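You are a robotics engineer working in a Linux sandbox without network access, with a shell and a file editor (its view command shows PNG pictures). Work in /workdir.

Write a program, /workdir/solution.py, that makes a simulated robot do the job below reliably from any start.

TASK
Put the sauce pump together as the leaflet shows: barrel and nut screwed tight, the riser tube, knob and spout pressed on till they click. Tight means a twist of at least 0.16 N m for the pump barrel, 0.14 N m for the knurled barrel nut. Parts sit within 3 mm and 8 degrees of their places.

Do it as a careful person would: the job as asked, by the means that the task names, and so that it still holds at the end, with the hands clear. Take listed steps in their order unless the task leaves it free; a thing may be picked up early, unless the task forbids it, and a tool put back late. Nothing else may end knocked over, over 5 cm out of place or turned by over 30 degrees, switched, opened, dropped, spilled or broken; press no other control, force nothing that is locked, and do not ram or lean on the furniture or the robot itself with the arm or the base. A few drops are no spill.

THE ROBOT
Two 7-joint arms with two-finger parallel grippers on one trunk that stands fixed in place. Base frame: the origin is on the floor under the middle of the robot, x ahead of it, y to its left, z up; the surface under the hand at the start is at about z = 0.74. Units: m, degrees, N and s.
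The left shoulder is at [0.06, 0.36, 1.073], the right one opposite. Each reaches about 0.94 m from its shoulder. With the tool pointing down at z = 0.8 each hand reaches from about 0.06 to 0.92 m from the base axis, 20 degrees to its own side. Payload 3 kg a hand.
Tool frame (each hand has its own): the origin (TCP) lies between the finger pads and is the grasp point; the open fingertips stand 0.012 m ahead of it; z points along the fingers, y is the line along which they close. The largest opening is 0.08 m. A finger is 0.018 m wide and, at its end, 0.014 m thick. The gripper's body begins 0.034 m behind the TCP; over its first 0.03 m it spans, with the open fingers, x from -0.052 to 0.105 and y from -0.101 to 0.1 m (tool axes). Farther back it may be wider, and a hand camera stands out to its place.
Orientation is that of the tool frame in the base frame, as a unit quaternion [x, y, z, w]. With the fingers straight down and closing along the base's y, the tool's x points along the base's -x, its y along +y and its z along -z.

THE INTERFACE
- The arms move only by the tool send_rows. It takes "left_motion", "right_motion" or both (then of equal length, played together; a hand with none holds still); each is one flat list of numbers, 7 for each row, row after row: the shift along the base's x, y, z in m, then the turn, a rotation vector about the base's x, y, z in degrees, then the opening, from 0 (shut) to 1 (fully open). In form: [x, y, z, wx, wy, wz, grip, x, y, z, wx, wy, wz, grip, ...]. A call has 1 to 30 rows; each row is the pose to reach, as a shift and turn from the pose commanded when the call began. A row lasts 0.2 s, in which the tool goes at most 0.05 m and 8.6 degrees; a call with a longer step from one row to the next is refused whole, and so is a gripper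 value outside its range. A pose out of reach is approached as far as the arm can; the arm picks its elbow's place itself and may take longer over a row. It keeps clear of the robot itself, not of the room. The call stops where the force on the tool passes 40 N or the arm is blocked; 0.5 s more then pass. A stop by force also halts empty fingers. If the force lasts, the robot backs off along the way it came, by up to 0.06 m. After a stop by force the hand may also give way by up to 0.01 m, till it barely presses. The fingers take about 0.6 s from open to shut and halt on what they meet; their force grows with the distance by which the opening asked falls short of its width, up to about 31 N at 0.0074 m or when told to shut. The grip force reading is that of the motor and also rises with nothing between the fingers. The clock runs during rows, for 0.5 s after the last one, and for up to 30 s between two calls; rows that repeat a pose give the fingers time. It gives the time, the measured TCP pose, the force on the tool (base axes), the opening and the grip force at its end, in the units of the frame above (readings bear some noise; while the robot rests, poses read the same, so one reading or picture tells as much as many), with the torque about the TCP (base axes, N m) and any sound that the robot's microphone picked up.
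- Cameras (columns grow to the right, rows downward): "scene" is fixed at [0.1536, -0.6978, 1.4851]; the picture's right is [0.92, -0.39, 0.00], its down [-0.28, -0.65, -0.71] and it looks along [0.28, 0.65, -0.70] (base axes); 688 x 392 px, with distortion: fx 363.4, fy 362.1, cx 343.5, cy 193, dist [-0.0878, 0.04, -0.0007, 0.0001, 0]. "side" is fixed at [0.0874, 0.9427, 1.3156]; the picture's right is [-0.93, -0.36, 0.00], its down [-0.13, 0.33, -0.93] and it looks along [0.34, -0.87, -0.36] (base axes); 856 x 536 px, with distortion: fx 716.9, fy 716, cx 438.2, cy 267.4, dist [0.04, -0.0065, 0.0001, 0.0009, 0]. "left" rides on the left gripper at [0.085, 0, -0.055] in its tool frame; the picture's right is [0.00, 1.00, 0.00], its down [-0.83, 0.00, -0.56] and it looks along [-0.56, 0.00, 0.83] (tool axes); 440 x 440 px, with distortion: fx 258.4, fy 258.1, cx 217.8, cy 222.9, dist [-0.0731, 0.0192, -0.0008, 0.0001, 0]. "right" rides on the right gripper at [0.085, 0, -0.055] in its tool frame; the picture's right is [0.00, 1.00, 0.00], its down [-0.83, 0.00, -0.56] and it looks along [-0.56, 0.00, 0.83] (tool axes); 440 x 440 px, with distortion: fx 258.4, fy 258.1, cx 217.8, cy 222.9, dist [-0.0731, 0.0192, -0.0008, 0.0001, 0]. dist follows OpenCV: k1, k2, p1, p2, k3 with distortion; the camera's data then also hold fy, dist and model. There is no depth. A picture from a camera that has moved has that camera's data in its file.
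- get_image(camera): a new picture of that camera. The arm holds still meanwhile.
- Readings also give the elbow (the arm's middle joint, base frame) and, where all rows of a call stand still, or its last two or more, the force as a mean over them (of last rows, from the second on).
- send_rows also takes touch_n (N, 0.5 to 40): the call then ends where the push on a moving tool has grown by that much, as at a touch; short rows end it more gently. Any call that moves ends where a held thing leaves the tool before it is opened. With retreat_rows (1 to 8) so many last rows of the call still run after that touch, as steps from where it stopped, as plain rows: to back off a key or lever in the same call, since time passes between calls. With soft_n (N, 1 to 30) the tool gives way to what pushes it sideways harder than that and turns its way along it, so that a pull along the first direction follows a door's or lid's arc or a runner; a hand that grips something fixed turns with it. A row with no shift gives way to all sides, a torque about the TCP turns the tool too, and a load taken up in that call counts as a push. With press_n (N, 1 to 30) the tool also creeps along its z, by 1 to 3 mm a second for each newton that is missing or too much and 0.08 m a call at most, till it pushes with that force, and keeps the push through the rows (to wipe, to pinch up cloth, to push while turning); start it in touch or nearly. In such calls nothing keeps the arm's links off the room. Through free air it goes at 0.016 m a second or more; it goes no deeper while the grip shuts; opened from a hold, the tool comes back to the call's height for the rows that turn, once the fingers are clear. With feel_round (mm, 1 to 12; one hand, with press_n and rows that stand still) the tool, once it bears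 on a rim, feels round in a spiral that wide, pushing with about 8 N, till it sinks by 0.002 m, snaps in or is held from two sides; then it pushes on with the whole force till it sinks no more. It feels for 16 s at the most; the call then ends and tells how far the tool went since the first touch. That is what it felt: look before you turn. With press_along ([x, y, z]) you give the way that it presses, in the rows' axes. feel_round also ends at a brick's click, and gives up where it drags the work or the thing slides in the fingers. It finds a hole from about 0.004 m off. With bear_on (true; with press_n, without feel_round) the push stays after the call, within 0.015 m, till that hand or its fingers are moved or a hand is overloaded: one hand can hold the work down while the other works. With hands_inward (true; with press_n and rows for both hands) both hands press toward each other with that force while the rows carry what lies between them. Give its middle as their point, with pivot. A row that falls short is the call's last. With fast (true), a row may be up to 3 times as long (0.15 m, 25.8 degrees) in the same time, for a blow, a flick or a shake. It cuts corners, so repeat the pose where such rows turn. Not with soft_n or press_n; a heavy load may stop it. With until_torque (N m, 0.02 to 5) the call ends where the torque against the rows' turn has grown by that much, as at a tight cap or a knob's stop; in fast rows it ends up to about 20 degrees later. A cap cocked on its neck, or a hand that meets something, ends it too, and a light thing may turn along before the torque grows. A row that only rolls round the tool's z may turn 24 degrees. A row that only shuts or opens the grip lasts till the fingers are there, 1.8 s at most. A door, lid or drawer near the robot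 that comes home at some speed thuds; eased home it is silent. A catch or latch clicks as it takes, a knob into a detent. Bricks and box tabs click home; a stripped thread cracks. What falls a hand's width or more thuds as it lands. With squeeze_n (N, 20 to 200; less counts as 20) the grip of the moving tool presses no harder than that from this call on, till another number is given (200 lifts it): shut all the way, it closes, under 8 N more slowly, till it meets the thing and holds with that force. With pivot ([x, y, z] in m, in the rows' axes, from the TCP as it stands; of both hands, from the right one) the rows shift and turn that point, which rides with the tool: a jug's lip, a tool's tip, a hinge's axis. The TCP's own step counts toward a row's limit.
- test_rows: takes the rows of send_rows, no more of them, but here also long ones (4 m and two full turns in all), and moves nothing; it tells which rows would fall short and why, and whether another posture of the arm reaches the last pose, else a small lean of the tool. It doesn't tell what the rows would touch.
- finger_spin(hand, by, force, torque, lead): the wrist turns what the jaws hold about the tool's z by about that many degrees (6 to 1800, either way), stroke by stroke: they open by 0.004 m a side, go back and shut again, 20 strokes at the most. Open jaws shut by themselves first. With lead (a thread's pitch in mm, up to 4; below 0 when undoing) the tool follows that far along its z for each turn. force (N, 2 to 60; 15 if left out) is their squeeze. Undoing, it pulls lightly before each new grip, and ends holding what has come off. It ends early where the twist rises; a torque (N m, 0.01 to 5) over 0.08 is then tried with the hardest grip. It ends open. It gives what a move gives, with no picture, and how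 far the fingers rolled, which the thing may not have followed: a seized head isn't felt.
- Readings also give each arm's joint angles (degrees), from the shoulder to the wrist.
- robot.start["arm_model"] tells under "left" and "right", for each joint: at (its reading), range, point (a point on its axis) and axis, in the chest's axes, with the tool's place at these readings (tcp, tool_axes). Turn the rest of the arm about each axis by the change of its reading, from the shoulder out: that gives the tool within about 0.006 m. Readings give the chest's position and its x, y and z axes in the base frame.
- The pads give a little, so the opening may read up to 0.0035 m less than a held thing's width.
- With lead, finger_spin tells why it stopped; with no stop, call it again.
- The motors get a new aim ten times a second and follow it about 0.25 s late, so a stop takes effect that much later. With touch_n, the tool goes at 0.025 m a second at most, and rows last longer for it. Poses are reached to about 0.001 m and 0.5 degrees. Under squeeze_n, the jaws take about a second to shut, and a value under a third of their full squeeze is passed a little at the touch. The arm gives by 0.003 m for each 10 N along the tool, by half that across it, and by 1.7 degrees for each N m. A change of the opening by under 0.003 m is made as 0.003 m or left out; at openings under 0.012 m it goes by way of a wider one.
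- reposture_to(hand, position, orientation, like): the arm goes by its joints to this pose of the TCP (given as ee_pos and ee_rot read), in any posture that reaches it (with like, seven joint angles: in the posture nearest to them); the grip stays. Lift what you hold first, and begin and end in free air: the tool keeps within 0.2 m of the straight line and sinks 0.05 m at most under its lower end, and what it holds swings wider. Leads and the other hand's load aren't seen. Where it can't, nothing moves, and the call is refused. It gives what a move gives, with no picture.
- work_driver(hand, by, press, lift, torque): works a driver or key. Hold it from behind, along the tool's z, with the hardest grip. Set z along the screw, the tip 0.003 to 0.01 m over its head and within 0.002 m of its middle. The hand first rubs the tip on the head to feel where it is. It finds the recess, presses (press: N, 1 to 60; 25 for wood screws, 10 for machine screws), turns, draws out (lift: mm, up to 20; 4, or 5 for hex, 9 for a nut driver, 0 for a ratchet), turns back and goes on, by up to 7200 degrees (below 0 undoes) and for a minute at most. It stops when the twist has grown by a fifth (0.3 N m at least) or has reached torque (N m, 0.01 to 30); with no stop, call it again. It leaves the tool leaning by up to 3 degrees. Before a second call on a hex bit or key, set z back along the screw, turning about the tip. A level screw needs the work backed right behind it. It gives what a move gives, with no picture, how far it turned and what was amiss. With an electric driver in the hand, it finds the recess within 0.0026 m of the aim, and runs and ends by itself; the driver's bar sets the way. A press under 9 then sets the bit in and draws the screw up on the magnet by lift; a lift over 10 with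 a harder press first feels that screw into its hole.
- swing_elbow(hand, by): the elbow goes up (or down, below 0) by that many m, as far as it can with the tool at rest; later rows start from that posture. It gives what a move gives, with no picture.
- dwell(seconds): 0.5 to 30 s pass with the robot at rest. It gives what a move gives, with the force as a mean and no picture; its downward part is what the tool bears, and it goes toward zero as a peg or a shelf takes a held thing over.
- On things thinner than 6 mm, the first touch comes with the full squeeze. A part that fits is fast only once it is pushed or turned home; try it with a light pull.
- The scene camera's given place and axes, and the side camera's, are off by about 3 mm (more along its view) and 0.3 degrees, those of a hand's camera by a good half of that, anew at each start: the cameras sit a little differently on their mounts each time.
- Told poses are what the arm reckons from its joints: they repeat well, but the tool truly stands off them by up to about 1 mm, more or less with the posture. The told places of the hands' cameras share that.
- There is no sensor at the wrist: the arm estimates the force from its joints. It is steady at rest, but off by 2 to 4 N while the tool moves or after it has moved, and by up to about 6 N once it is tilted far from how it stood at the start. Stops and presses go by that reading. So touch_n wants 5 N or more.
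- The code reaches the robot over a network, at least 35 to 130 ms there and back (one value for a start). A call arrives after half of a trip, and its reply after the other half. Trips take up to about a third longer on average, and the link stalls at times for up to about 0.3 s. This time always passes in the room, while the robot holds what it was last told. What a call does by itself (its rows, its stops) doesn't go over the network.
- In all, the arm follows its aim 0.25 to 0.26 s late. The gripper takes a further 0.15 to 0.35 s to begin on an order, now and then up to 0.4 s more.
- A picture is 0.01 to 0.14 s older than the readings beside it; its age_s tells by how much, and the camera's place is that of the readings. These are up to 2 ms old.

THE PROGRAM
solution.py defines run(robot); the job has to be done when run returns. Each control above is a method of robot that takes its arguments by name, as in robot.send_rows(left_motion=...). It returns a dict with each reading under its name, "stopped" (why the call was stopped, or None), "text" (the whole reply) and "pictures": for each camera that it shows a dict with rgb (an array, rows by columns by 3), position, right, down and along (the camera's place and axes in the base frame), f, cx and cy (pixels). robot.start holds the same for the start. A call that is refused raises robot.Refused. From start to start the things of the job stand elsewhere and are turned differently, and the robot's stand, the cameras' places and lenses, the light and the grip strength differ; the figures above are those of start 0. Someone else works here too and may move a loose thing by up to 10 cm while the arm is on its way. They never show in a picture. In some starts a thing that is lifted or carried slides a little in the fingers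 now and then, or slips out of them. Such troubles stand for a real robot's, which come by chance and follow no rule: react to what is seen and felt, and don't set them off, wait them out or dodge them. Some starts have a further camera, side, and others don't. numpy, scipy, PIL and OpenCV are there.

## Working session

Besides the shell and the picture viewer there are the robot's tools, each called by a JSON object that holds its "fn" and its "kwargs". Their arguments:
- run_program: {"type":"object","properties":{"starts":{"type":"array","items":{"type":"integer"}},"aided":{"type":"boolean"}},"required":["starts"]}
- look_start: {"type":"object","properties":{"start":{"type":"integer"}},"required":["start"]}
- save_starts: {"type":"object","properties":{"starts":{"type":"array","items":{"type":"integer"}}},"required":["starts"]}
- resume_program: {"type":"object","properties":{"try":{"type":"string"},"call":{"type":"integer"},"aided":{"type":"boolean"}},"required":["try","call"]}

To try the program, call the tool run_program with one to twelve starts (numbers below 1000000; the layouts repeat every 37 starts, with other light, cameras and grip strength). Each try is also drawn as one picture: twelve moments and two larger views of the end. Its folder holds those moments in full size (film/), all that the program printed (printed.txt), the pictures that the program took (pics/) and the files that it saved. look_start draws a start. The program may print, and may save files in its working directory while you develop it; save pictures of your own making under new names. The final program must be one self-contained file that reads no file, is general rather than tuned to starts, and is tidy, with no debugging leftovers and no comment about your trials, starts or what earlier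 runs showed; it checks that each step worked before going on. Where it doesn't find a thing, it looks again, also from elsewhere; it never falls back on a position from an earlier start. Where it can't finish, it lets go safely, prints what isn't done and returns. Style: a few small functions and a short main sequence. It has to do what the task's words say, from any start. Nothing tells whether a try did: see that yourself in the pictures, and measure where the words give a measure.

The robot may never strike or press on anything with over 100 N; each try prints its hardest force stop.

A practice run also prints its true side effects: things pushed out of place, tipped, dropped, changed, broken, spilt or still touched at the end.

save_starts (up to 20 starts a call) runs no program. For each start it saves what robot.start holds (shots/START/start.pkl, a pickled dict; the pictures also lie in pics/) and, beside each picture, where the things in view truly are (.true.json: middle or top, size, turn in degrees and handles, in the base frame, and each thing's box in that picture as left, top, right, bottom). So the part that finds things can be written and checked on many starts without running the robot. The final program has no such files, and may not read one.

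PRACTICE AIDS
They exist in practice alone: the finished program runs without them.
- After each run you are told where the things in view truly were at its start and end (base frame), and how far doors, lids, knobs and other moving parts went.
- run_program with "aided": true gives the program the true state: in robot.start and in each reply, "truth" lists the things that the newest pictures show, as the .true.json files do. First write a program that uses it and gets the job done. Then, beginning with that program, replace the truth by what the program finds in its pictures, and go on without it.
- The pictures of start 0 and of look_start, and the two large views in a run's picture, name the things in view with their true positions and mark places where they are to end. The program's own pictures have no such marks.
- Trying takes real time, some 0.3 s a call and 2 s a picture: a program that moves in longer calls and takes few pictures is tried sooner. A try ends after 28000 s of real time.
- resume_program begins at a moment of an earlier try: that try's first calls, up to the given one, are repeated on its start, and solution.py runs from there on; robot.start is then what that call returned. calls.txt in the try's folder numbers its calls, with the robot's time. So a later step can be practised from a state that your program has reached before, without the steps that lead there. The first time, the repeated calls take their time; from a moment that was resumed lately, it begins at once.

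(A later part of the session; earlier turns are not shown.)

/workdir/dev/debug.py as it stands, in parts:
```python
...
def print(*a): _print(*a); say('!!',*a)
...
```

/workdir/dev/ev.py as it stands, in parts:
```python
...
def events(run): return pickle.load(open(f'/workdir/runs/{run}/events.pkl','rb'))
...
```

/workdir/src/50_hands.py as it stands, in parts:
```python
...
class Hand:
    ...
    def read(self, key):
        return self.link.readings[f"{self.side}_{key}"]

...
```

```bash
cd /workdir; cat src/30_vision.py src/35_search.py; cat dev/ev.py
```

```text
# ---------------------------------------------------------------- seeing

FINE = (2, 2, 1.5, 1, 1, 0.7)
COARSE = (8, 6, 4, 3, 2, 1.5, 1, 1, 0.7)


def edge_points(image):
    """Sub-pixel places, normals and strengths of a colour picture's edges."""
    smooth = cv2.GaussianBlur(np.sqrt(image + 20) * 22, (0, 0), 0.8)
    gx, gy = (cv2.Scharr(smooth, cv2.CV_32F, dx, 1 - dx) / 32 for dx in (1, 0))
    a, b = (gx * gx - gy * gy).mean(2), 2 * (gx * gy).mean(2)
    strength, direction = np.sqrt(np.hypot(a, b)), np.arctan2(b, a) / 2
    nx, ny = np.cos(direction), np.sin(direction)
    v, u = np.indices(strength.shape, np.float32)
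    ahead, behind = (cv2.remap(strength, u + s * nx, v + s * ny, cv2.INTER_CUBIC) for s in (1, -1))
    floor = max(1.2, 3 * np.percentile(strength, 35))
    peak = (strength > floor) & (strength >= ahead) & (strength > behind)
    offset = (ahead - behind)[peak] / (2 * (2 * strength - ahead - behind)[peak])
    normals = np.c_[nx[peak], ny[peak]]
    return np.c_[u[peak], v[peak]] + offset[:, None] * normals, normals, np.minimum(strength[peak] / (2 * floor), 1)


def doubled(normals):
    """Directions with twice the angle, so that opposite ones are alike."""
    return np.stack([normals[..., 0] ** 2 - normals[..., 1] ** 2, 2 * normals[..., 0] * normals[..., 1]], -1)


class Picture:
    """An undistorted picture with its edges and the camera's pose; blockers are bodies in its way."""
    TWIST = 3.0

    def __init__(self, data, pose, blockers=()):
        self.pose, self.blockers = pose, list(blockers)
        self.focal, self.centre = data["f"], np.array([data["cx"], data["cy"]])
        lens = np.array([[data["f"], 0, data["cx"]], [0, data.get("fy", data["f"]), data["cy"]], [0, 0, 1]])
        ideal = np.array([[data["f"], 0, data["cx"]], [0, data["f"], data["cy"]], [0, 0, 1]])
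        self.size = np.array(data["rgb"].shape[1::-1])
        maps = cv2.initUndistortRectifyMap(lens, np.array(data.get("dist", np.zeros(5)), float), None, ideal, tuple(self.size), cv2.CV_32FC1)
        self.image = cv2.remap(data["rgb"].astype(np.float32), *maps, cv2.INTER_CUBIC, borderMode=cv2.BORDER_REPLICATE).clip(0, 255)
        self.points, self.normals, self.strengths = edge_points(self.image)
        self.tree = cKDTree(np.c_[self.points, self.TWIST * doubled(self.normals)])

    def project(self, points):
        local = carry(inverse(self.pose), points)
        return self.focal * local[..., :2] / np.maximum(local[..., 2:], 1e-3) + self.centre

    def shows(self, pixels, margin=3):
        return ((pixels > margin) & (pixels < self.size - 1 - margin)).all(-1)

    def sample(self, layer, points):
        """What a layer over the picture holds where the points are seen, and which of them are in the picture."""
        pixels = self.project(points)
        u, v = np.clip(pixels.round(), 0, self.size - 1).astype(int).T
        return layer[v, u], self.shows(pixels)

    def draw(self, edges):
        """Pixels and picture normals of edges."""
        pixels = self.project(edges[:, :3])
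        along = unit(self.project(edges[:, :3] + 1e-4 * edges[:, 3:6]) - pixels)
        return pixels, along[:, ::-1] * (1, -1)

    def edges_of(self, solids, pose, others=()):
        """The edges of a body that this picture should show."""
        eye = self.pose[:3, 3]
        edges = outline_of(solids, pose, eye)
        edges = edges[self.shows(self.project(edges[:, :3]))]
        return edges[~hidden(edges[:, :3], eye, [(solids, pose), *self.blockers, *others])]

    def cover(self, bodies):
        """The pixels that bodies take up."""
        mask = np.zeros(self.size[::-1], np.uint8)
        for solids, pose in bodies:
            for solid in solids:
                points = carry(pose, solid.skin(10 * MM))
                pixels = self.project(points[carry(inverse(self.pose), points)[:, 2] > 0.02])
                if len(pixels) > 2:
                    cv2.fillConvexPoly(mask, cv2.convexHull(pixels.round().astype(np.int32)), 1)
        return mask

    def colour(self, name):
        """The pixels of that colour, with the bright, pale parts of the picture taken as white."""
        image = cv2.GaussianBlur(self.image, (0, 0), 1) + 4
        pale = image[image[..., 2] < 1.15 * image[..., 0]]
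        r, g, b = cv2.split(image / np.median(pale[pale.sum(1) >= np.percentile(pale.sum(1), 65)], 0))
        return {"blue": (b > 1.18 * g) & (b > 1.3 * r), "red": (r > 1.2 * g) & (b > 0.85 * g), "yellow": (b < 0.78 * g) & (r > 0.9 * g) & (g > 0.45),
                "green": (r < 0.85 * g) & (b < g), "black": (b < 1.3 * r) & (r < 1.15 * g) & (r + g + b < 1.6)}[name]

    def match(self, edges, reach):
        """For each model edge: its normal, how far along it the nearest like edge lies, and a weight."""
        pixels, normals = self.draw(edges)
        _, nearest = self.tree.query(np.c_[pixels, self.TWIST * doubled(normals)])
        offset = self.points[nearest] - pixels
        across = (offset * normals).sum(1)
        aside = np.maximum(np.sqrt(np.maximum((offset ** 2).sum(1) - across ** 2, 0)) - 1, 0)
        skew = 1 - (self.normals[nearest] * normals).sum(1) ** 2
        weight = self.strengths[nearest] * np.exp(-(across ** 2 + aside ** 2) / (2 * reach ** 2) - skew / 0.1)
        return normals, across, weight

    def points_along(self, edges):
        """The indices of the picture's edge points that run along these edges."""
        pixels, normals = self.draw(edges)
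        reach = 1.5 + 3 * MM * self.focal / np.linalg.norm(edges[:, :3] - self.pose[:3, 3], axis=1)
        near = self.tree.query_ball_point(np.c_[pixels, self.TWIST * doubled(normals)], reach)
        return [index for normal, indices in zip(normals, near) for index in indices if abs(self.normals[index] @ normal) > 0.97]

    def slopes(self, points, normals):
        """Pixels along the normal for each metre that a point moves."""
        local = carry(inverse(self.pose), points)
        depth = local[:, 2:]
        return self.focal / depth * np.c_[normals, -(normals * local[:, :2]).sum(1, keepdims=True) / depth] @ self.pose[:3, :3].T


def nudge(step):
    return shift(*step[:3]) @ turn(*np.degrees(step[3:]))


def leeway(sideways, up, tilt, spin):
    """How far a pose may be off, from millimetres and degrees."""
    return np.r_[np.array([sideways, sideways, up]) * MM, np.radians([tilt, tilt, spin])]


def fit(solids, guess, pictures, slack, others=(), reaches=FINE, pivot=None):
    """Moves a model till its edges lie on those of the pictures; gives the pose and the share of edges that do.
    The slack is that of the model's middle, or else of the pivot, along the pivot's axes."""
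    pivot = shift(*carry(guess, middle_of(solids))) if pivot is None else pivot
    axes = np.kron(np.eye(2), pivot[:3, :3])
    prior, pose, total = axes @ np.diag(slack ** -2) @ axes.T, guess, np.zeros(6)
    for index, reach in enumerate(reaches):
        if index % 3 == 0:
            own = [carry_edges(inverse(pose), picture.edges_of(solids, pose, others)) for picture in pictures]
        stiffness, pull, middle = prior, -prior @ total, pivot[:3, 3] + total[:3]
        for picture, edges in zip(pictures, own):
            edges = carry_edges(pose, edges)
            normals, across, weight = picture.match(edges, reach)
            slope = picture.slopes(edges[:, :3], normals)
            rows = np.c_[slope, np.cross(edges[:, :3] - middle, slope)]
            stiffness, pull = stiffness + 0.3 * (rows.T * weight) @ rows, pull + 0.3 * (rows.T * weight) @ across
        step = np.linalg.solve(stiffness, pull)
        pose, total = about(middle, nudge(step)) @ pose, total + step
    return pose, agreement(solids, pose, pictures, others)


def best_fit(solids, guesses, *arguments, **options):
    return max((fit(solids, guess, *arguments, **options) for guess in guesses), key=lambda found: found[1], default=(None, 0))


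def agreement(solids, pose, pictures, others=()):
    weights = [picture.match(picture.edges_of(solids, pose, others), 0.8)[2] for picture in pictures]
    return sum(map(sum, weights)) / (sum(map(len, weights)) + 10)


# ---------------------------------------------------------------- searching

class Clues:
    """The edges of a picture that no known body accounts for, as a map of their nearness for each direction."""
    DIRECTIONS, UNSEEN = 12, 0.08

    def __init__(self, picture, parts, fixtures, colour=None):
        self.picture, self.fixtures, self.nearness = picture, fixtures, {}
        self.unseen = grow(picture.cover(picture.blockers + parts), 2)
        self.unseen[[0, -1]] = self.unseen[:, [0, -1]] = True
        wanted = ~self.unseen & (grow(picture.colour(colour), 3) if colour else grow(~picture.colour("blue"), 2))
        u, v = np.clip(picture.points.round(), 0, picture.size - 1).astype(int).T
        keep = wanted[v, u] & (picture.strengths > 0.6)
        for solids, pose in fixtures * (not colour):
            keep[picture.points_along(picture.edges_of(solids[:1], pose))] = False
        direction = np.arctan2(picture.normals[:, 1], picture.normals[:, 0]) / np.pi * self.DIRECTIONS
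        self.gaps = np.empty((self.DIRECTIONS, *wanted.shape), np.float32)
        for index in range(self.DIRECTIONS):
            alike = keep & (abs((direction - index + self.DIRECTIONS / 2) % self.DIRECTIONS - self.DIRECTIONS / 2) < 1.1)
            blank = np.ones(wanted.shape, np.uint8)
            blank[v[alike], u[alike]] = 0
            self.gaps[index] = cv2.distanceTransform(blank, cv2.DIST_L2, 3)

    def vote(self, places, radius):
        """For each place: whether an edge shows within the radius of it, and whether it is in view at all."""
        eye = self.picture.pose[:3, 3]
        gap, shown = self.picture.sample(np.where(self.unseen, -1, self.gaps.min(0)), places)
        shown &= (gap >= 0) & ~hidden(places, eye, [(solids[:1], pose) for solids, pose in self.fixtures])
        return shown & (gap < 4 + radius * self.picture.focal / np.linalg.norm(places - eye, axis=1)), shown

    def rate(self, edges, poses, reach):
        """For each pose, how much nearer its edges lie to like ones of the picture than chance would have it."""
        if reach not in self.nearness:
            near = np.exp(-np.minimum(self.gaps / reach, 9) ** 2 / 2)
            self.nearness[reach] = np.where(self.unseen, np.float32(self.UNSEEN), near - 0.8 * cv2.blur(near.mean(0), (9, 9)))
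        picture, edges = self.picture, edges.astype(np.float32)
        local = (inverse(picture.pose) @ poses).astype(np.float32)
        x, y, z = (local[:, i, :3] @ edges[:, :3].T + local[:, i, 3:] for i in range(3))
        tx, ty, tz = (local[:, i, :3] @ edges[:, 3:6].T for i in range(3))
        z = np.maximum(z, np.float32(0.01))
        normal = np.arctan2(x * tz - tx * z, ty * z - y * tz)
        scale = np.float32(picture.focal) / z
        u, v = (np.clip(scale * (a + edges[:, 6] * b) + np.float32(c + 0.5), 0, int(n - 1)).astype(np.int32)
                for a, b, c, n in zip((x, y), (np.cos(normal), np.sin(normal)), picture.centre, picture.size))
        direction = (normal * np.float32(self.DIRECTIONS / np.pi) + np.float32(self.DIRECTIONS + 0.5)).astype(np.int32) % self.DIRECTIONS
        return self.nearness[reach][direction, v, u].mean(1)


def grow(mask, pixels):
    return cv2.dilate(mask.astype(np.uint8), cv2.getStructuringElement(cv2.MORPH_ELLIPSE, (2 * pixels + 1,) * 2)) > 0


def grid_round(centre, span, step):
    steps = np.arange(-span, span, step)
    return np.stack(np.meshgrid(centre[0] + steps, centre[1] + steps, TABLE_Z), -1).reshape(-1, 3)


def poses_at(places, turns):
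    """Poses from places and rotation vectors in radians."""
    poses = np.tile(np.eye(4), (len(places), 1, 1))
    poses[:, :3, :3], poses[:, :3, 3] = Rotation.from_rotvec(turns).as_matrix(), places
    return poses


def resting_poses(solids, rolls, clues, centre, span, count):
    """Random poses in which a thing may rest round the centre, at places where the pictures show something."""
    corners, middle, grid = corners_of(solids), middle_of(solids), grid_round(centre, span, min(4 * MM, span / 20))
    poses, places_by_height, count = [np.zeros((0, 4, 4))], {}, count // len(rolls) // len(LEVELS)
    for roll, level in itertools.product(rolls, LEVELS):
        resting = turn(x=roll) @ shift(*-middle)
        height = level * MM - carry(resting, corners)[:, 2].min()
        key = round(height / (6 * MM))
        if key not in places_by_height:
            votes, views = sum(np.array(clue.vote(grid + UP * height, np.ptp(corners, axis=0).min() / 2), int) for clue in clues)
            places_by_height[key] = grid[(votes >= 2) & (votes > 0.7 * views)]
        if len(places_by_height[key]):
            places = RANDOM.choice(places_by_height[key], count) + UP * height
            poses.append(poses_at(places, np.outer(RANDOM.uniform(0, 2 * np.pi, count), UP)) @ resting)
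    return np.concatenate(poses)


def best_of(poses, scores, middle, count):
    """The best poses, with only a few of them alike."""
    order = np.argsort(-scores)[:50 * count]
    cells = np.c_[(poses[order, :2, :3] @ middle + poses[order, :2, 3]) / (20 * MM), 0.7 * poses[order, :3, 2]].round().astype(int)
    taken, chosen = collections.Counter(), []
    for index, cell in zip(order, map(tuple, cells)):
        taken[cell] += 1
        if taken[cell] <= max(1, count // 25):
            chosen.append(index)
    return poses[chosen[:count]]


def unrest(skin, poses, supports, allowance):
    """For each pose, a cost for floating above its supports or sinking into them by more than so many millimetres."""
    points = (poses[:, :3, :3] @ skin.T + poses[:, :3, 3:]).transpose(0, 2, 1)
    return 0.03 * np.maximum(abs(gaps(points.reshape(-1, 3), supports).reshape(points.shape[:2]).min(1)) / MM - allowance, 0)


def some_of(rows, count):
    return rows[np.linspace(0, len(rows) - 1, count).astype(int)]


def varied(poses, middle, slack, count):
    """So many random variations of each pose."""
    poses = np.repeat(poses @ shift(*middle), count, 0)
    steps = RANDOM.normal(0, slack, (len(poses), 6))
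    poses[:, :3, :3] = Rotation.from_rotvec(steps[:, 3:]).as_matrix() @ poses[:, :3, :3]
    poses[:, :3, 3] += steps[:, :3]
    return poses @ shift(*-middle)


def sketch_of(solids):
    """The edges of a thing as seen from anywhere: flanks, which always show, count double."""
    edges = np.vstack([carry_edges(solid.frame, solid.edges) for solid in solids])
    return np.repeat(edges, 1 + (edges[:, 6] != 0), 0)


def breed(solids, poses, clues, slack, supports=()):
    """The likeliest few poses of a thing: the given ones are rated, and the better ones varied again and again."""
    middle, edges = middle_of(solids), sketch_of(solids)
    skin = sparse(skin_of(solids, 3 * MM), 100)
    for reach, points, keep, spread in ((4, 24, 2000, 1), (3, 40, 800, 0.8), (3, 60, 400, 0.7), (2, 90, 200, 0.5), (1.5, 120, 100, 0.3), (1.5, 150, 6, 0)):
        scores = sum(clue.rate(some_of(edges, points), poses, reach) for clue in clues) / len(clues)
        if supports and len(poses):
            better = np.argsort(-scores)[:max(4 * keep, 1000)]
            poses, scores = poses[better], scores[better] - unrest(skin, poses[better], supports, reach)
        poses = best_of(poses, scores, middle, keep)
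        if spread and len(poses):
            poses = np.concatenate([poses, varied(poses, middle, spread * slack, 9)])
    return poses


def blue_slabs(pictures):
    """Poses of the blue boards, from left to right."""
    grid = grid_round((0.6, 0), 0.7, 4 * MM) + UP * SLAB[1][2] * MM
    votes = sum(np.logical_and(*picture.sample(picture.colour("blue") & ~grow(picture.cover(picture.blockers), 2), grid)) * 1 for picture in pictures)
    side = round(np.sqrt(len(grid)))
    count, labels, stats, _ = cv2.connectedComponentsWithStats(cv2.morphologyEx((votes > 0).astype(np.uint8).reshape(side, side), cv2.MORPH_OPEN, np.ones((3, 3))))
    slabs = []
    for label in 1 + np.argsort(-stats[1:, cv2.CC_STAT_AREA])[:2]:
        (x, y), (length, width), spin = cv2.minAreaRect(grid[labels.ravel() == label, :2].astype(np.float32))
        if min(length, width) > 0.15:
            slabs.append(shift(x, y, TABLE_Z) @ turn(z=(spin + (90 if length > width else 180)) % 180 - 90))
    return sorted(slabs, key=lambda pose: -pose[1, 3])
import os,glob,pickle,json,sys
os.environ['OMP_NUM_THREADS']='1'; os.environ['OPENBLAS_NUM_THREADS']='1'
from PIL import Image
exec(compile(''.join(open(f).read() for f in sorted(glob.glob('/workdir/src/*.py'))),'src','exec'))
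np.set_printoptions(suppress=True,linewidth=200)
TN={'block':'valve block','large ball':'large valve ball','small ball':'small valve ball','seal':'barrel seal','barrel':'pump barrel','riser':'riser tube','lid':'pump lid','spring':'return spring','plunger':'plunger','nut':'knurled barrel nut','knob':'plunger knob','spout':'sauce spout','yellow collar':'portion collar','green collar':'portion collar'}
def events(run): return pickle.load(open(f'/workdir/runs/{run}/events.pkl','rb'))
_files={}
def picfile(run,n,side):
    if run not in _files:
        calls=[l.split() for l in open(f'/workdir/runs/{run}/calls.txt') if l[0].isdigit()]
        ns=[int(c[0]) for c in calls if c[-1]=='get_image']
        fs=sorted((f for f in glob.glob(f'/workdir/runs/{run}/pics/*.png') if int(os.path.basename(f).split('_')[0])>0),key=lambda f:int(os.path.basename(f).split('_')[0]))
        _files[run]=dict(zip(ns,fs)) if len(ns)==len(fs) else print('mismatch',len(ns),len(fs))
    return _files[run][n]
def pic(run,tag):
    n,side,width,tool,cam=tag; f=picfile(run,n,side); d=json.load(open(f[:-4]+'.json')); d['rgb']=np.array(Image.open(f).convert('RGB'))
    return Picture(d,cam,[(fingers(width,1.5),tool)])
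def scene_of(e):
    s=Scene(); s.poses=dict(e['poses']); s.mounted=dict(e['mounted']); return s
def vs(n,P,truth):
    if P is None: return 'none'
    c=carry(P,middle_of(SHAPES[n])); l=[t for t in truth if t['name']==TN[n]]
    if not l: return f'at {c.round(3)}'
    t=min(l,key=lambda t:np.linalg.norm(c-t['centre']))
    return f"err {((c-t['centre'])*1000).round(1)} tilt {angle(P[:3,2],UP):.1f}/{t['tilt']}"
def draw(p,bodies,z=1,crop=None,colours=((255,0,0),(0,255,0),(0,128,255))):
    im=cv2.resize(p.image.astype(np.uint8),None,fx=z,fy=z,interpolation=cv2.INTER_CUBIC)
    for k,(solids,pose) in enumerate(bodies):
        for u,v in p.project(p.edges_of(solids,pose)[:,:3]): cv2.circle(im,(int((u+.5)*z),int((v+.5)*z)),1 if z>1 else 0,colours[k%3],-1)
    if crop is not None:
        c,r=crop; u,v=((p.project(np.array(c))+.5)*z).astype(int); r=int(r*z); im=np.pad(im,((r,r),(r,r),(0,0))); u=np.clip(u,0,440*z-1); v=np.clip(v,0,440*z-1); im=im[v:v+2*r,u:u+2*r]
    return im
def sheet(ims,cols,name='/workdir/v.png'):
    ims=ims+[ims[0]*0]*(-len(ims)%cols); Image.fromarray(np.vstack([np.hstack(ims[i:i+cols]) for i in range(0,len(ims),cols)])).save(name)
class FakeRobot:
    """kinematics only"""
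    Refused=ValueError
    def __init__(s):
        s.start=pickle.load(open('/workdir/shots/0/start.pkl','rb')); s.r=dict(s.start); s.arms={h:Arm(s.start,h) for h in HANDS}
        s.q={h:np.array([s.start[h+'_joint angles']]) for h in HANDS}; s.cmd={h:s.arms[h].tools(s.q[h])[0] for h in HANDS}; s.log=[]; s.t=0
    def reply(s,h,text=''):
        T=s.cmd[h]; s.r.update({h+'_ee_pos':T[:3,3],h+'_ee_rot':Rotation.from_matrix(T[:3,:3]).as_quat(),h+'_joint angles':s.q[h][0],'stopped':None,'text':text}); return dict(s.r)
    def send_rows(s,**a):
        h=[h for h in HANDS if h+'_motion' in a][0]; rows=np.reshape(a[h+'_motion'],(-1,7)); T0=s.cmd[h]; s.t+=0.5+0.2*len(rows)
        for r in rows:
            T=shift(*r[:3])@about(T0[:3,3],turn(*r[3:6]))@T0; s.q[h],c=s.arms[h].solve(T,s.q[h])
            if c[0]==np.inf: s.log.append(('awkward',h,s.q[h][0].round(),round(apart(s.arms[h].tools(s.q[h])[0],T)*1000)))
        s.cmd[h]=T; s.r[h+'_gripper_width']=max(rows[-1,6]*OPEN,s.held.get(h,0)); return s.reply(h)
    held={}
    def reposture_to(s,hand,position,orientation,like):
        s.q[hand]=np.array([like]).reshape(1,7); s.cmd[hand]=poses_at([position],[Rotation.from_quat(orientation).as_rotvec()])[0]; s.t+=3; s.log.append(('repo',hand)); return s.reply(hand)
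def add_room(s):
    s.poses['table']=s.poses['wall']=s.poses['lid board']
_scene_of=scene_of
def scene_of(e):
    s=_scene_of(e); add_room(s); return s
def cell_of(e):
    c=Cell(FakeRobot()); c.scene.poses.update(e['poses']); c.scene.mounted.update(e['mounted']); add_room(c.scene)
    return c
def att(h,T): return f'{h.side[0]} {T[:3,3].round(2)} lean {rotation_vector(swing(-UP,T[:3,2]))[:2].round()}'
```

```bash
cd /workdir; awk '/== barrel/,/== riser/' runs/035_start16/log.txt | cut -c1-160 | tail -32; tail -5 runs/035_start16/calls.txt; cat dev/why.py; cat dev/plan.py; ls runs/035_start16 | head -40
```

```text
[95 215s 506r]   refine pick barrel 3 share 0.51 err [-0.6 -0.4 -1.7] tilt 0.0/0
[95 215s 506r]   refine pick barrel 1 share 0.51 err [-0.4 -0.6 -2.1] tilt 0.0/0
[97 219s 509r]   creep left -0.01 z 840.3 calls 1 F [-0.9, 0.6, 0.2]
[98 221s 511r]   jaws 0.0 -> 39.7 Mz 0.11 0.06
[100 222s 514r]   hold barrel share 0.55 moved(tool) [-1.38 -0.14  0.96] turned 0.67 err [-0.4 -1.3 -2.1] tilt 0.5/0
[102 227s 520r]   hold barrel share 0.53 moved(tool) [-0.1   0.14 -0.06] turned 0.05 err [ 0.5 -1.7 -1.6] tilt 0.4/1
[102 227s 520r]   fit measure_block block share 0.58 moved [ 0.61 -1.04 -0.28] err [ 0.  -1.9 -1.4] tilt 0.0/0 yaw 0.2
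[106 233s 529r]   creep left 4.71 z 869.7 calls 2 F [0.1, -1.0, -4.6]
[106 233s 529r]   lowered True left [ 0.656 -0.04   0.87 ] lean [-0. -0.] yaw -41 [27, 43, 8, 86, -7, 51, -3]
[107 234s 530r]   jaws 46.0 -> 45.8 Mz 0.01 0.01
[108 235s 537r]  stroke barrel right [ 0.657 -0.041  0.869] lean [0. 0.] yaw 168 36 camz -0.0 [[  28.   33.    0.   97.    0.   51. -140.]]
[112 253s 549r]   creep left -0.21 z 868.4 calls 1 F [0.4, -0.7, -0.1]
[113 255s 551r]   jaws 0.0 -> 39.7 Mz 0.06 0.01
[116 265s 569r]   jaws 49.0 -> 48.6 Mz 0.06 0.07
[119 274s 578r]   jaws 0.0 -> 39.7 Mz -0.01 -0.07
[122 286s 603r]   jaws 49.0 -> 49.6 Mz 0.05 -0.02
[125 296s 612r]   jaws 0.0 -> 39.7 Mz -0.06 -0.09
[128 310s 637r]   jaws 49.0 -> 49.6 Mz -0.04 -0.06
[131 320s 645r]   jaws 0.0 -> 39.7 Mz 0.04 0.06
[134 329s 661r]   jaws 49.0 -> 48.6 Mz 0.15 -0.02
[137 338s 668r]   jaws 0.0 -> 39.7 Mz -0.07 -0.02
[140 347s 684r]   jaws 49.0 -> 49.6 Mz -0.02 0.05
[143 357s 692r]   jaws 0.0 -> 39.7 Mz -0.02 0.06
[144 361s 699r]    reply: ['stopped in row 18 (right hand): the torque grew by the amount asked; the commanded pose is now the measured one']
[146 364s 703r]   jaws 49.0 -> 49.6 Mz 0.25 0.03
[148 371s 709r]   jaws 0.0 -> 39.7 Mz -0.05 0.11
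[149 380s 723r]    reply: ['stopped in row 23 (right hand): the torque grew by the amount asked; the commanded pose is now the measured one']
[151 383s 728r]   jaws 49.0 -> 49.6 Mz 0.14 -0.05
[155 394s 737r]   fit measure_block block share 0.22 moved [-0.02 -0.21  0.02] err [ 1.5  2.  -1.4] tilt 0.0/0 yaw 6.0
[155 394s 737r]   sits barrel share 0.45 off [ 0.81 -1.11 -0.95] err [-0.2  2.7 -2.8] tilt 0.0/0
[155 394s 737r]  done barrel err [-1.   3.8 -1.9] tilt 0.0/0
[155 394s 737r] == riser
508 1080.1 s send_rows
509 1081.0 s send_rows
510 1082.0 s send_rows
511 1083.5 s send_rows
512 1084.6 s send_rows
exec(open('/workdir/dev/ev.py').read())
Hand.check_grip=lambda h:None
def state(run,n):
    f=sorted(glob.glob(f'/workdir/runs/{run}/state_*.pkl'),key=lambda f:int(f.split('_')[-1][:-4]))[0]
    c=cell_of(pickle.load(open(f,'rb'))); s=c.scene
    for e in events(run):
        if e['kind']=='find' and e['span']<0.1 and e['result'][1]>0.36 and e['name'] not in ('barrel',) and apart(e['result'][0],s.poses.get(e['name'],np.eye(4)))<0.02: s.poses[e['name']]=e['result'][0]
    for m in PLACES:
        if m==n: break
        s.mounted[m]=inverse(s.poses['block'])@s.place(m); s.poses.pop(m,None)
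    return c
def why(run,n):
    c=state(run,n); s=c.scene; P=s.poses[n]; print('==',run,n,P[:3,3].round(3),'axis',P[:3,2].round(2),'x',P[:3,0].round(2))
    try: h,T,g=choose_pick(c,n); print('  ok',att(h,T),g.cost,g.width); return
    except Trouble: pass
    rows=[]
    for g in grasps_of(n,P):
        T=P@g.pose
        if angle(T[:3,2],-UP)<50:
            tips={k:gaps(carry(T,finger_skin(round(g.ready/MM))),[(s.solids(k),p)]).min()/MM-1 for k,p in s.poses.items() if k!=n}
            palm={k:gaps(carry(T,PALM_SKIN),[(s.solids(k),p)]).min()/MM-2.5 for k,p in s.poses.items() if k!=n}
            a,b=min(tips,key=tips.get),min(palm,key=palm.get); rows.append((min(tips[a],palm[b]),a,tips[a],b,palm[b],g,T))
    rows.sort(key=lambda r:-r[0]); print('  free:',sum(r[0]>0 for r in rows),'of',len(rows))
    seen=[]
    for m,a,ta,b,pb,g,T in rows[:60]:
        if any(turn_between(T,t)<10 for t in seen): continue
        seen.append(T); q=[h.arm.solve(T,h.arm.SEEDS[4:5],free=(1,1,0,1,1,1,1))[0] for h in c.hands]
        print(f'   tips {a} {ta:.1f} palm {b} {pb:.1f} cost {g.cost:.1f} w {g.width*1000:.0f}',att(c.hands[0],T)[2:],'effort',[round(h.effort(standing_off(T),T,shift(z=.1)@T),1) for h in c.hands],[(x[0].round().astype(int).tolist(),round(1000*apart(h.arm.tools(x)[0],T))) for h,x in zip(c.hands,q)])
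if __name__=='__main__':
    for a in sys.argv[1:]: why(*a.split(':'))
exec(open('/workdir/dev/ev.py').read())
import time
VERB=sys.argv[1]=='m'
Hand.check_grip=lambda h:None
def dry(run,verbose):
    f=sorted(glob.glob(f'/workdir/runs/{run}/state_*.pkl'),key=lambda f:int(f.split('_')[-1][:-4]))[0]
    c=cell_of(pickle.load(open(f,'rb'))); s=c.scene; R=c.link.robot; out=[]
    for e in events(run):
        if e['kind']=='find' and e['span']<0.1 and e['result'][1]>0.36 and e['name'] not in ('barrel',) and apart(e['result'][0],s.poses.get(e['name'],np.eye(4)))<0.02: s.poses[e['name']]=e['result'][0]
    for n in PLACES:
        t=time.time(); R.log=[]; msg=''
        try:
            if n not in s.poses: raise Trouble('not found')
            h,tool,g=choose_pick(c,n); h.opening=g.ready; c.use(h).travel(standing_off(tool),tool); h.move(tool)
            h.part,h.grasp,h.hold,h.opening=n,g,inverse(g.pose),g.shut; del s.poses[n]; h.move(shift(z=0.05)@h.aim); msg+='' if VERB and n in SCREWED else f'{att(h,tool)} c{g.cost:.1f} w{g.width*1000:.0f}'
            if not g.final:
                k=h.other; g=meet(c,h); T=h.aim@h.hold@g.pose; k.opening=g.ready; k.travel(standing_off(T,0.1),T); k.move(T); msg+=f' meet {att(h,h.aim)} {att(k,T)}'
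                k.part,k.grasp,k.hold=n,g,inverse(g.pose); h.part=None; h.move(standing_off(h.aim,0.08)); h=c.use(k)
            for _,tool,spin in settings(h,n,h.grasp,h.hold):
                if h.arrives(hovering(s,n,tool,h.hold),tool): break
            else: raise Trouble('cannot set')
            h.move(tool); h.part=None; s.poses[n]=s.place(n); h.move(shift(z=0.03)@h.aim)
            if n in SCREWED:
                h,st=choose_stroke(c,n,(HANDLES[n][0].width+9)*MM); c.use(h).travel(*strokes_ahead(st)); h.move(st[0]); msg+=f' stroke {att(h,st[0])} {len(st)} {h.joints.round()}'
                for _ in range(3): h.follow(st[1:-2]); h.follow(st[-3::-1])
                msg+=f' {h.joints.round()}'; h.move(standing_off(h.aim))
        except Trouble as tr: msg+=f' !!!! {tr}'
        for h in c.hands: h.part=None
        s.mounted[n]=inverse(s.poses['block'])@s.place(n); s.poses.pop(n,None)
        awk=[l for l in R.log if l[0]=='awkward']
        if verbose or '!!!!' in msg or awk or n in ('barrel','nut') and VERB: out.append(f'  {n} {msg} repo {len(R.log)-len(awk)} {time.time()-t:.1f}s {[(a[1][0],a[2].astype(int).tolist(),a[3]) for a in awk[:1]]}')
    return f'{run} t={R.t:.0f}\n'+'\n'.join(out)
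if __name__=='__main__':
    import multiprocessing as mp
    v=sys.argv[1]=='v'; runs=sys.argv[2:]
    with mp.Pool(2) as P:
        for o in P.starmap(dry,[(r,v) for r in runs]): print(o)
calls.txt
events.pkl
film
film.png
log.txt
pics
printed.txt
solution.py
state_155.pkl
state_216.pkl
state_22.pkl
state_243.pkl
state_265.pkl
state_287.pkl
state_392.pkl
state_415.pkl
state_438.pkl
state_44.pkl
state_469.pkl
state_65.pkl
state_89.pkl
```

```bash
cd /workdir; cat dev/twist.py; python3 dev/twist.py $(cd runs; ls -d 035_*) 2>&1 | cut -c1-230; cat > dev/blk.py <<'E'
exec(open('/workdir/dev/ev.py').read())
for run in sys.argv[1:]:
    last=None; out=[]
    for e in events(run):
        t=[t for t in e['truth'] if t['name']=='valve block']
        if t:
            c=np.array(t[0]['centre']); y=t[0]['yaw']
            if last is not None and (np.linalg.norm(c-last[0])>0.001 or abs(y-last[1])>0.9): out.append(f"{e['n']}:{len(e['mounted'])}:{np.linalg.norm(c-last[0])*1000:.1f}mm/{y-last[1]:.0f}")
            last=(c,y)
    print(run,out)
E
python3 dev/blk.py $(cd runs; ls -d 035_*)
```

```text
import sys,re
for run in sys.argv[1:]:
    L=open(f'/workdir/runs/{run}/log.txt').read().split('\n'); out=''; stop=''
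    for l in L:
        if ' stroke ' in l: out+='\n   '+l.split('] ')[1][:22].split(' [')[0]+': '
        m=re.search(r'stopped in row (\d+).*torque grew',l)
        if m: stop='@'+m.group(1)
        m=re.search(r'jaws (49.0|58.6) -> \S+ Mz (\S+) (\S+)',l)
        if m: out+=f'{float(m.group(2))-float(m.group(3)):.2f}{stop} '; stop=''
    print(run,out)
035_start1 
    stroke barrel right: 0.03 0.17 0.02 0.03 -0.01 0.30@13 
    stroke nut right: -0.01 0.01 0.02 0.07 0.05 -0.02 0.03 -0.01 0.40@17 
035_start10 
    stroke barrel right: 0.02 0.04 0.00@29 -0.03 0.00@13 0.06 0.21@3 0.27@2 
    stroke nut right: -0.02@7 -0.01@14 0.10 0.23 0.02@9 -0.03@10 -0.01@8 -0.02 0.03 0.00 -0.02@11 0.23@10 0.20@3 
035_start11 
    stroke barrel right: 0.01 0.01 -0.01 0.01 0.03 0.39@16 
    stroke nut right: 0.02 0.01@12 0.04 0.07 0.00@9 0.03 0.02 -0.03@14 0.11@21 0.17@12 0.35@4 
035_start12 
    stroke barrel right: 0.01 -0.02@19 -0.01@14 -0.03@3 0.00 0.00@16 -0.03@10 0.45@20 
    stroke nut right: 0.09 -0.02 0.06 -0.05@10 -0.01 0.04 0.01@20 0.02@5 0.04@21 0.85@14 
035_start13 
    stroke barrel right: 0.07 -0.01 0.02 0.06 -0.01 0.32@14 
    stroke nut right: -0.02 0.00 0.00 0.03 -0.01 -0.03 -0.02 0.02 0.28@11 
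035_start14 
    stroke barrel left: -0.03 0.05 0.05 0.04 0.05 0.49@18 
    stroke nut right: 0.07 0.03 -0.04 0.00 -0.05 -0.02 -0.09 -0.04 0.06 -0.05 0.02 0.16@12 0.29@3 
035_start15 
    stroke barrel right: 0.04 -0.02 -0.02 0.03 -0.01 0.35@17 
    stroke nut right: -0.02 0.03 0.02 0.03 -0.03 0.00 0.00 0.03 -0.06 -0.05 -0.07 0.70@15 
035_start16 
    stroke barrel right: -0.01 0.07 0.02 0.17 -0.07 0.22@18 0.19@23 
    stroke nut right: -0.03 -0.02 -0.01 -0.13 -0.03 -0.03 -0.06 -0.02 0.06 -0.04 -0.03 0.04 -0.02 -0.05 -0.06 -0.02 -0.04 -0.04 -0.02 0.37 
035_start18 
    stroke barrel right: 0.00 0.16 -0.03 -0.06 0.03 0.36@14 
    stroke nut right: -0.06@10 0.00 0.02 0.02 -0.01 -0.01@9 -0.02 -0.03 0.11 0.00@3 0.48@8 
035_start19 
    stroke barrel right: -0.03 -0.01 0.02 -0.13 0.17 0.27@15 
    stroke nut right: 0.13 0.11 0.12 -0.08 0.06 0.20 0.07 0.17 -0.02 -0.07 0.03 0.19 0.14 -0.16 -0.05 -0.02 -0.02 0.09 -0.13 0.35@9 
035_start20 
    stroke barrel left: 0.00 0.07 0.02 0.03 0.02 0.34@16 
    stroke nut right: -0.04 -0.01 -0.04 -0.04 -0.04 0.01 -0.03 -0.03 -0.05 -0.05 -0.04 0.20 0.21@3 
035_start7 
    stroke barrel right: 0.00@8 0.06 -0.02 -0.01 -0.04 -0.02 0.39@8 
    stroke nut right: 0.01 0.02 0.00 -0.02 -0.11 -0.08 0.06 0.08 0.26@14 0.34@2 
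035_start1 ['340:8:1.0mm/-2']
035_start10 ['161:3:0.0mm/-1', '381:8:0.0mm/-1']
035_start11 ['145:3:1.0mm/1', '355:8:1.4mm/-2']
035_start12 []
035_start13 ['331:8:0.0mm/-1']
035_start14 ['152:3:1.0mm/0']
035_start15 ['151:3:1.0mm/0', '344:8:0.0mm/1']
035_start16 ['155:3:4.5mm/-7', '216:4:0.0mm/-1']
035_start18 ['155:3:1.4mm/0', '330:8:1.0mm/-1']
035_start19 ['152:3:1.4mm/0', '240:6:1.4mm/1']
035_start20 ['147:3:1.4mm/0']
035_start7 ['410:8:1.0mm/0', '576:12:1.0mm/0']
```

```bash
cd /workdir; grep -B14 -A6 "can't be" runs/035_start7/log.txt | cut -c1-170; echo; grep -B8 -A12 "can't be" runs/035_start13/log.txt | cut -c1-170; echo; grep -B12 -A10 "can't be" runs/035_start18/log.txt | cut -c1-270; echo;  grep -B16 -A12 "can't be" runs/035_start19/log.txt | cut -c1-170
```

```text
[495 1107s 1616r]   refine pick spout 3 share 0.44 err [ 1.   0.4 -1.3] tilt 90.4/90
[495 1107s 1616r]   refine pick spout 1 share 0.44 err [ 1.2  0.3 -1.3] tilt 90.6/90
[497 1111s 1619r]   creep left -0.3 z 766.3 calls 1 F [-1.8, -0.5, 0.3]
[498 1112s 1621r]   jaws 0.0 -> 10.7 Mz 0.08 0.09
[500 1114s 1624r]   hold spout share 0.39 moved(tool) [ 0.35 -0.06 -0.01] turned 1.59 err [ 0.  -0.3 -2. ] tilt 88.8/89
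[501 1119s 1630r]  meeting right [5.80e-01 1.00e-03 1.05e+00] lean [ 44. -14.] yaw 14 left [0.637 0.017 1.071] lean [-45. -13.] yaw -7 1.5
[502 1119s 1631r]   hold spout share 0.3 moved(tool) [-0.83  0.05  0.55] turned 1.65 err [ 1.9  0.9 -2.7] tilt 52.6/55
[505 1124s 1635r]   fit hand_over spout share 0.26 moved [-0.35 -0.68  0.24] err [ 1.6  1.4 -2.5] tilt 52.6/55
[508 1129s 1640r]   creep left -0.25 z 1069.9 calls 1 F [1.5, 1.5, -0.8]
[509 1130s 1642r]   jaws 0.0 -> 23.2 Mz -0.13 -0.22
[510 1131s 1643r]   jaws 27.2 -> 27.5 Mz 0.23 0.13
[513 1135s 1649r]   hold spout share 0.57 moved(tool) [-0.1   0.07 -0.78] turned 0.41 err [ 1.8 -0.6 -0.3] tilt 53.4/54
[516 1146s 1664r]   creep left 19.57 z 776.0 calls 2 F [-1.8, 0.8, 0.0]
[517 1147s 1665r]   jaws 39.6 -> 39.2 Mz -0.04 -0.04
[518 1148s 1666r] !! Trying again: the spout can't be set in as it is held.
[524 1162s 1679r]  find spout 0.04 share 0.66 err [-0.4 -0.1 -1.4] tilt 5.7/6
[524 1162s 1679r]  pick spout left [0.527 0.149 0.779] lean [-5.  2.] yaw -102 final cost 0.0 crowd 0.45
[526 1170s 1685r]   refine pick spout 3 share 0.62 err [-0.2 -0.1 -1.3] tilt 5.7/6
[526 1170s 1685r]   refine pick spout 1 share 0.64 err [ 0.   0.2 -0.8] tilt 5.7/6
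[529 1175s 1689r]   creep left -0.3 z 779.1 calls 1 F [-1.4, 0.2, -1.1]
[530 1177s 1690r]   jaws 0.0 -> 22.7 Mz -0.18 -0.15

[411 915s 1415r]  pick spout right [ 0.573 -0.482  0.76 ] lean [ 6. -6.] yaw 35 PASS cost 12.33 crowd 2.28
[413 926s 1423r]   refine pick spout 3 share 0.51 err [-0.3 -2.  -2. ] tilt 80.9/80
[413 926s 1423r]   refine pick spout 1 share 0.5 err [-0.9 -2.4 -1.8] tilt 80.1/80
[416 931s 1427r]   creep left 0.51 z 760.0 calls 1 F [1.6, 0.7, 0.0]
[417 932s 1428r]   jaws 0.0 -> 22.8 Mz 0.12 0.12
[419 934s 1431r]   hold spout share 0.45 moved(tool) [-0.73 -0.    0.28] turned 0.95 err [ 0.2 -1.  -3. ] tilt 80.7/81
[422 944s 1444r]   creep left 19.8 z 772.4 calls 2 F [1.3, -0.7, 0.1]
[423 945s 1445r]   jaws 39.6 -> 39.8 Mz 0.04 0.04
[424 946s 1446r] !! Trying again: the spout can't be handed over as it is held.
[429 958s 1458r]  find spout 0.04 share 0.51 err [ 0.7 -0.5 -1.9] tilt 91.0/90
[429 958s 1464r]  pick spout right [ 0.561 -0.326  0.772] lean [-0. -8.] yaw 95 PASS cost 12.33 crowd 3.66
[431 972s 1472r]   refine pick spout 3 share 0.51 err [ 1.  -0.6 -1.6] tilt 90.5/90
[431 972s 1472r]   refine pick spout 1 share 0.59 err [ 1.1 -1.  -1.2] tilt 90.3/90
[434 977s 1475r]   creep left 0.55 z 771.9 calls 1 F [2.1, 1.1, 0.4]
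[435 978s 1477r]   jaws 0.0 -> 22.8 Mz 0.05 0.12
[437 980s 1480r]   hold spout share 0.41 moved(tool) [-0.65 -0.04 -0.27] turned 0.49 err [ 1.4 -1.5 -2.3] tilt 90.3/90
[438 984s 1487r]  meeting right [5.800e-01 1.000e-03 1.053e+00] lean [ 45. -12.] yaw 96 left [0.577 0.021 1.063] lean [-45. -12.] yaw -7 1.5
[439 984s 1488r]   hold spout share 0.41 moved(tool) [-0.56 -0.05  0.1 ] turned 0.53 err [ 0.8  1.3 -2. ] tilt 46.1/46
[442 988s 1493r]   fit hand_over spout share 0.44 moved [-0.29 -0.33 -0.36] err [ 0.5  0.8 -2.5] tilt 46.1/46
[445 993s 1499r]   creep left 0.66 z 1063.1 calls 1 F [-0.5, -1.7, -1.0]
[446 994s 1501r]   jaws 0.0 -> 22.6 Mz -0.01 -0.05

[351 785s 1298r]  done yellow collar err [ 1.2  1.4 -0.6] tilt 0.0/0
[351 785s 1298r] == green collar
[355 795s 1309r]  find green collar 0.04 share 0.64 err [-0.3 -0.2  0. ] tilt 48.6/47
[355 795s 1313r]  pick green collar right [ 0.405 -0.283  0.767] lean [ -8. -19.] yaw 9 final cost 4.33 crowd 2.49
[359 807s 1323r]   refine pick green collar 3 share 0.63 err [-0.3 -0.2  0.1] tilt 48.4/47
[359 807s 1323r]   refine pick green collar 1 share 0.6 err [ 0.7 -0.2 -0.5] tilt 49.1/47
[362 812s 1326r]   creep left 0.02 z 767.1 calls 1 F [-0.7, 0.1, 2.2]
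[363 814s 1328r]   jaws 0.0 -> 28.6 Mz 0.16 -0.05
[365 815s 1330r]   hold green collar share 0.62 moved(tool) [-0.69  0.12  0.83] turned 0.58 err [ 0.8  0.2 -0.7] tilt 49.0/48
[366 844s 1386r]    REFUSED reposture_to {'like': [9.687, 13.631, 0.0, 111.442, 0.002, 85.494, 0.002], 'position': [0.54, -0.278, 0.985], 'orientation': [-0.081, 0.961, -0.022, -0.263]} [[7.4, -48.5, -12.6, 155.3, -10.0, 72.6, -43.2], [41.5, 6.9, -7.5, 150.1, 124.6, -20
[371 856s 1399r]   creep left 19.29 z 769.5 calls 2 F [-0.5, -2.0, 0.7]
[372 857s 1400r]   jaws 45.4 -> 45.6 Mz 0.02 0.02
[373 858s 1401r] !! Trying again: the green collar can't be set in as it is held.
[378 871s 1413r]  find green collar 0.04 share 0.75 err [-0.5  0.3 -0.4] tilt 0.0/0
[378 871s 1417r]  pick green collar right [ 0.534 -0.279  0.771] lean [-0. -0.] yaw 74 final cost 1.33 crowd 2.97
[380 882s 1424r]   refine pick green collar 3 share 0.75 err [-0.5  0.4 -0.5] tilt 0.0/0
[380 882s 1424r]   refine pick green collar 1 share 0.71 err [-0.4  1.  -1.2] tilt 0.0/0
[383 887s 1427r]   creep left 0.45 z 771.5 calls 1 F [-0.5, 0.1, 1.9]
[384 888s 1428r]   jaws 0.0 -> 28.8 Mz 0.14 0.01
[386 890s 1431r]   hold green collar share 0.59 moved(tool) [-1.08 -0.    0.43] turned 0.17 err [ 0.   1.4 -1.5] tilt 0.3/0
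[388 894s 1437r]   hold green collar share 0.6 moved(tool) [-0.14  0.01  0.09] turned 0.01 err [ 0.2  1.1 -1.6] tilt 0.4/0
[388 894s 1438r]   fit measure_block block share 0.55 moved [ 0.59 -0.29 -0.2 ] err [ 1.   1.2 -0.8] tilt 0.0/0 yaw 0.1
[391 902s 1446r]   creep left -0.64 z 909.6 calls 1 F [-0.4, 0.2, 2.4]

[466 1056s 1685r]  find spout 0.04 share 0.5 err [0.5 1.1 0.5] tilt 89.9/90
[466 1056s 1690r]  pick spout right [ 0.685 -0.448  0.766] lean [22. 10.] yaw 115 PASS cost 9.12 crowd 2.71
[468 1070s 1700r]   refine pick spout 3 share 0.52 err [ 0.6  1.2 -0.1] tilt 89.6/90
[468 1070s 1700r]   refine pick spout 1 share 0.6 err [ 0.9  0.4 -0.1] tilt 89.7/90
[471 1075s 1705r]   creep left 0.21 z 765.6 calls 1 F [-0.3, -1.3, 1.8]
[472 1076s 1706r]   jaws 0.0 -> 10.9 Mz 0.15 0.19
[474 1078s 1709r]   hold spout share 0.44 moved(tool) [ 0.46 -0.05 -0.17] turned 0.18 err [ 1.   1.  -1.2] tilt 89.8/90
[476 1084s 1720r]  meeting right [ 0.58  -0.     1.051] lean [44. -2.] yaw -6 left [0.638 0.019 1.033] lean [-43.  -3.] yaw 17 0.0
[477 1084s 1722r]   hold spout share 0.37 moved(tool) [-0.28  0.03 -0.59] turned 0.52 err [ 0.3 -0.4 -0.5] tilt 43.9/44
[480 1089s 1730r]   fit hand_over spout share 0.45 moved [ 0.22 -0.84  0.94] err [ 0.3 -0.8 -0.9] tilt 43.8/44
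[483 1094s 1736r]   creep left 0.07 z 1035.3 calls 1 F [-0.5, 0.9, -1.0]
[484 1095s 1738r]   jaws 0.0 -> 22.6 Mz 0.25 0.26
[485 1096s 1740r]   jaws 27.2 -> 26.9 Mz 0.08 0.08
[488 1100s 1745r]   hold spout share 0.43 moved(tool) [-0.28 -0.1   0.62] turned 0.24 err [ 0.7 -1.6 -0.7] tilt 43.7/44
[491 1110s 1756r]   creep left 19.85 z 778.6 calls 2 F [-2.0, 1.3, -1.6]
[492 1111s 1756r]   jaws 39.6 -> 39.8 Mz 0.09 0.09
[493 1113s 1757r] !! Trying again: the spout can't be set in as it is held.
[500 1127s 1772r]  find spout 0.04 share 0.61 err [ 0.  -1.1 -0.8] tilt 13.5/15
[500 1127s 1773r]  pick spout left [0.701 0.181 0.779] lean [-25. -14.] yaw -61 final cost 1.5 crowd 0.44
[504 1136s 1780r]   refine pick spout 3 share 0.61 err [ 0.2 -1.  -1. ] tilt 13.5/15
[504 1136s 1780r]   refine pick spout 1 share 0.61 err [ 0.4 -1.1 -1.6] tilt 14.2/15
[507 1141s 1784r]   creep left -0.16 z 778.8 calls 1 F [1.7, 0.9, -1.9]
[508 1143s 1785r]   jaws 0.0 -> 23.0 Mz 0.1 0.11
[510 1144s 1788r]   hold spout share 0.46 moved(tool) [ 0.78  0.03 -0.31] turned 0.29 err [-0.1 -0.4 -1.6] tilt 14.3/15
[514 1151s 1797r]   hold spout share 0.44 moved(tool) [ 0.52 -0.03 -0.14] turned 0.15 err [-1.3 -1.  -0.5] tilt 0.2/1
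[514 1151s 1797r]   fit measure_block block share 0.51 moved [-0.52 -2.12 -0.21] err [ 0.1 -1.4 -0.8] tilt 0.0/0 yaw 0.5
[518 1157s 1806r]   creep left 17.9 z 931.6 calls 2 F [0.1, -0.5, -1.3]
[519 1162s 1818r]    reply: ['the left tool went since the first touch: [-0.0025, 0.002, -0.0105]', 'stopped in row 3 (left hand): it sank and bears again, or is held fro
[519 1162s 1818r]   lowered True left [ 0.684 -0.149  0.919] lean [ -4. -14.] yaw -14 [40, 49, 0, 70, -9, 47, 32]
```

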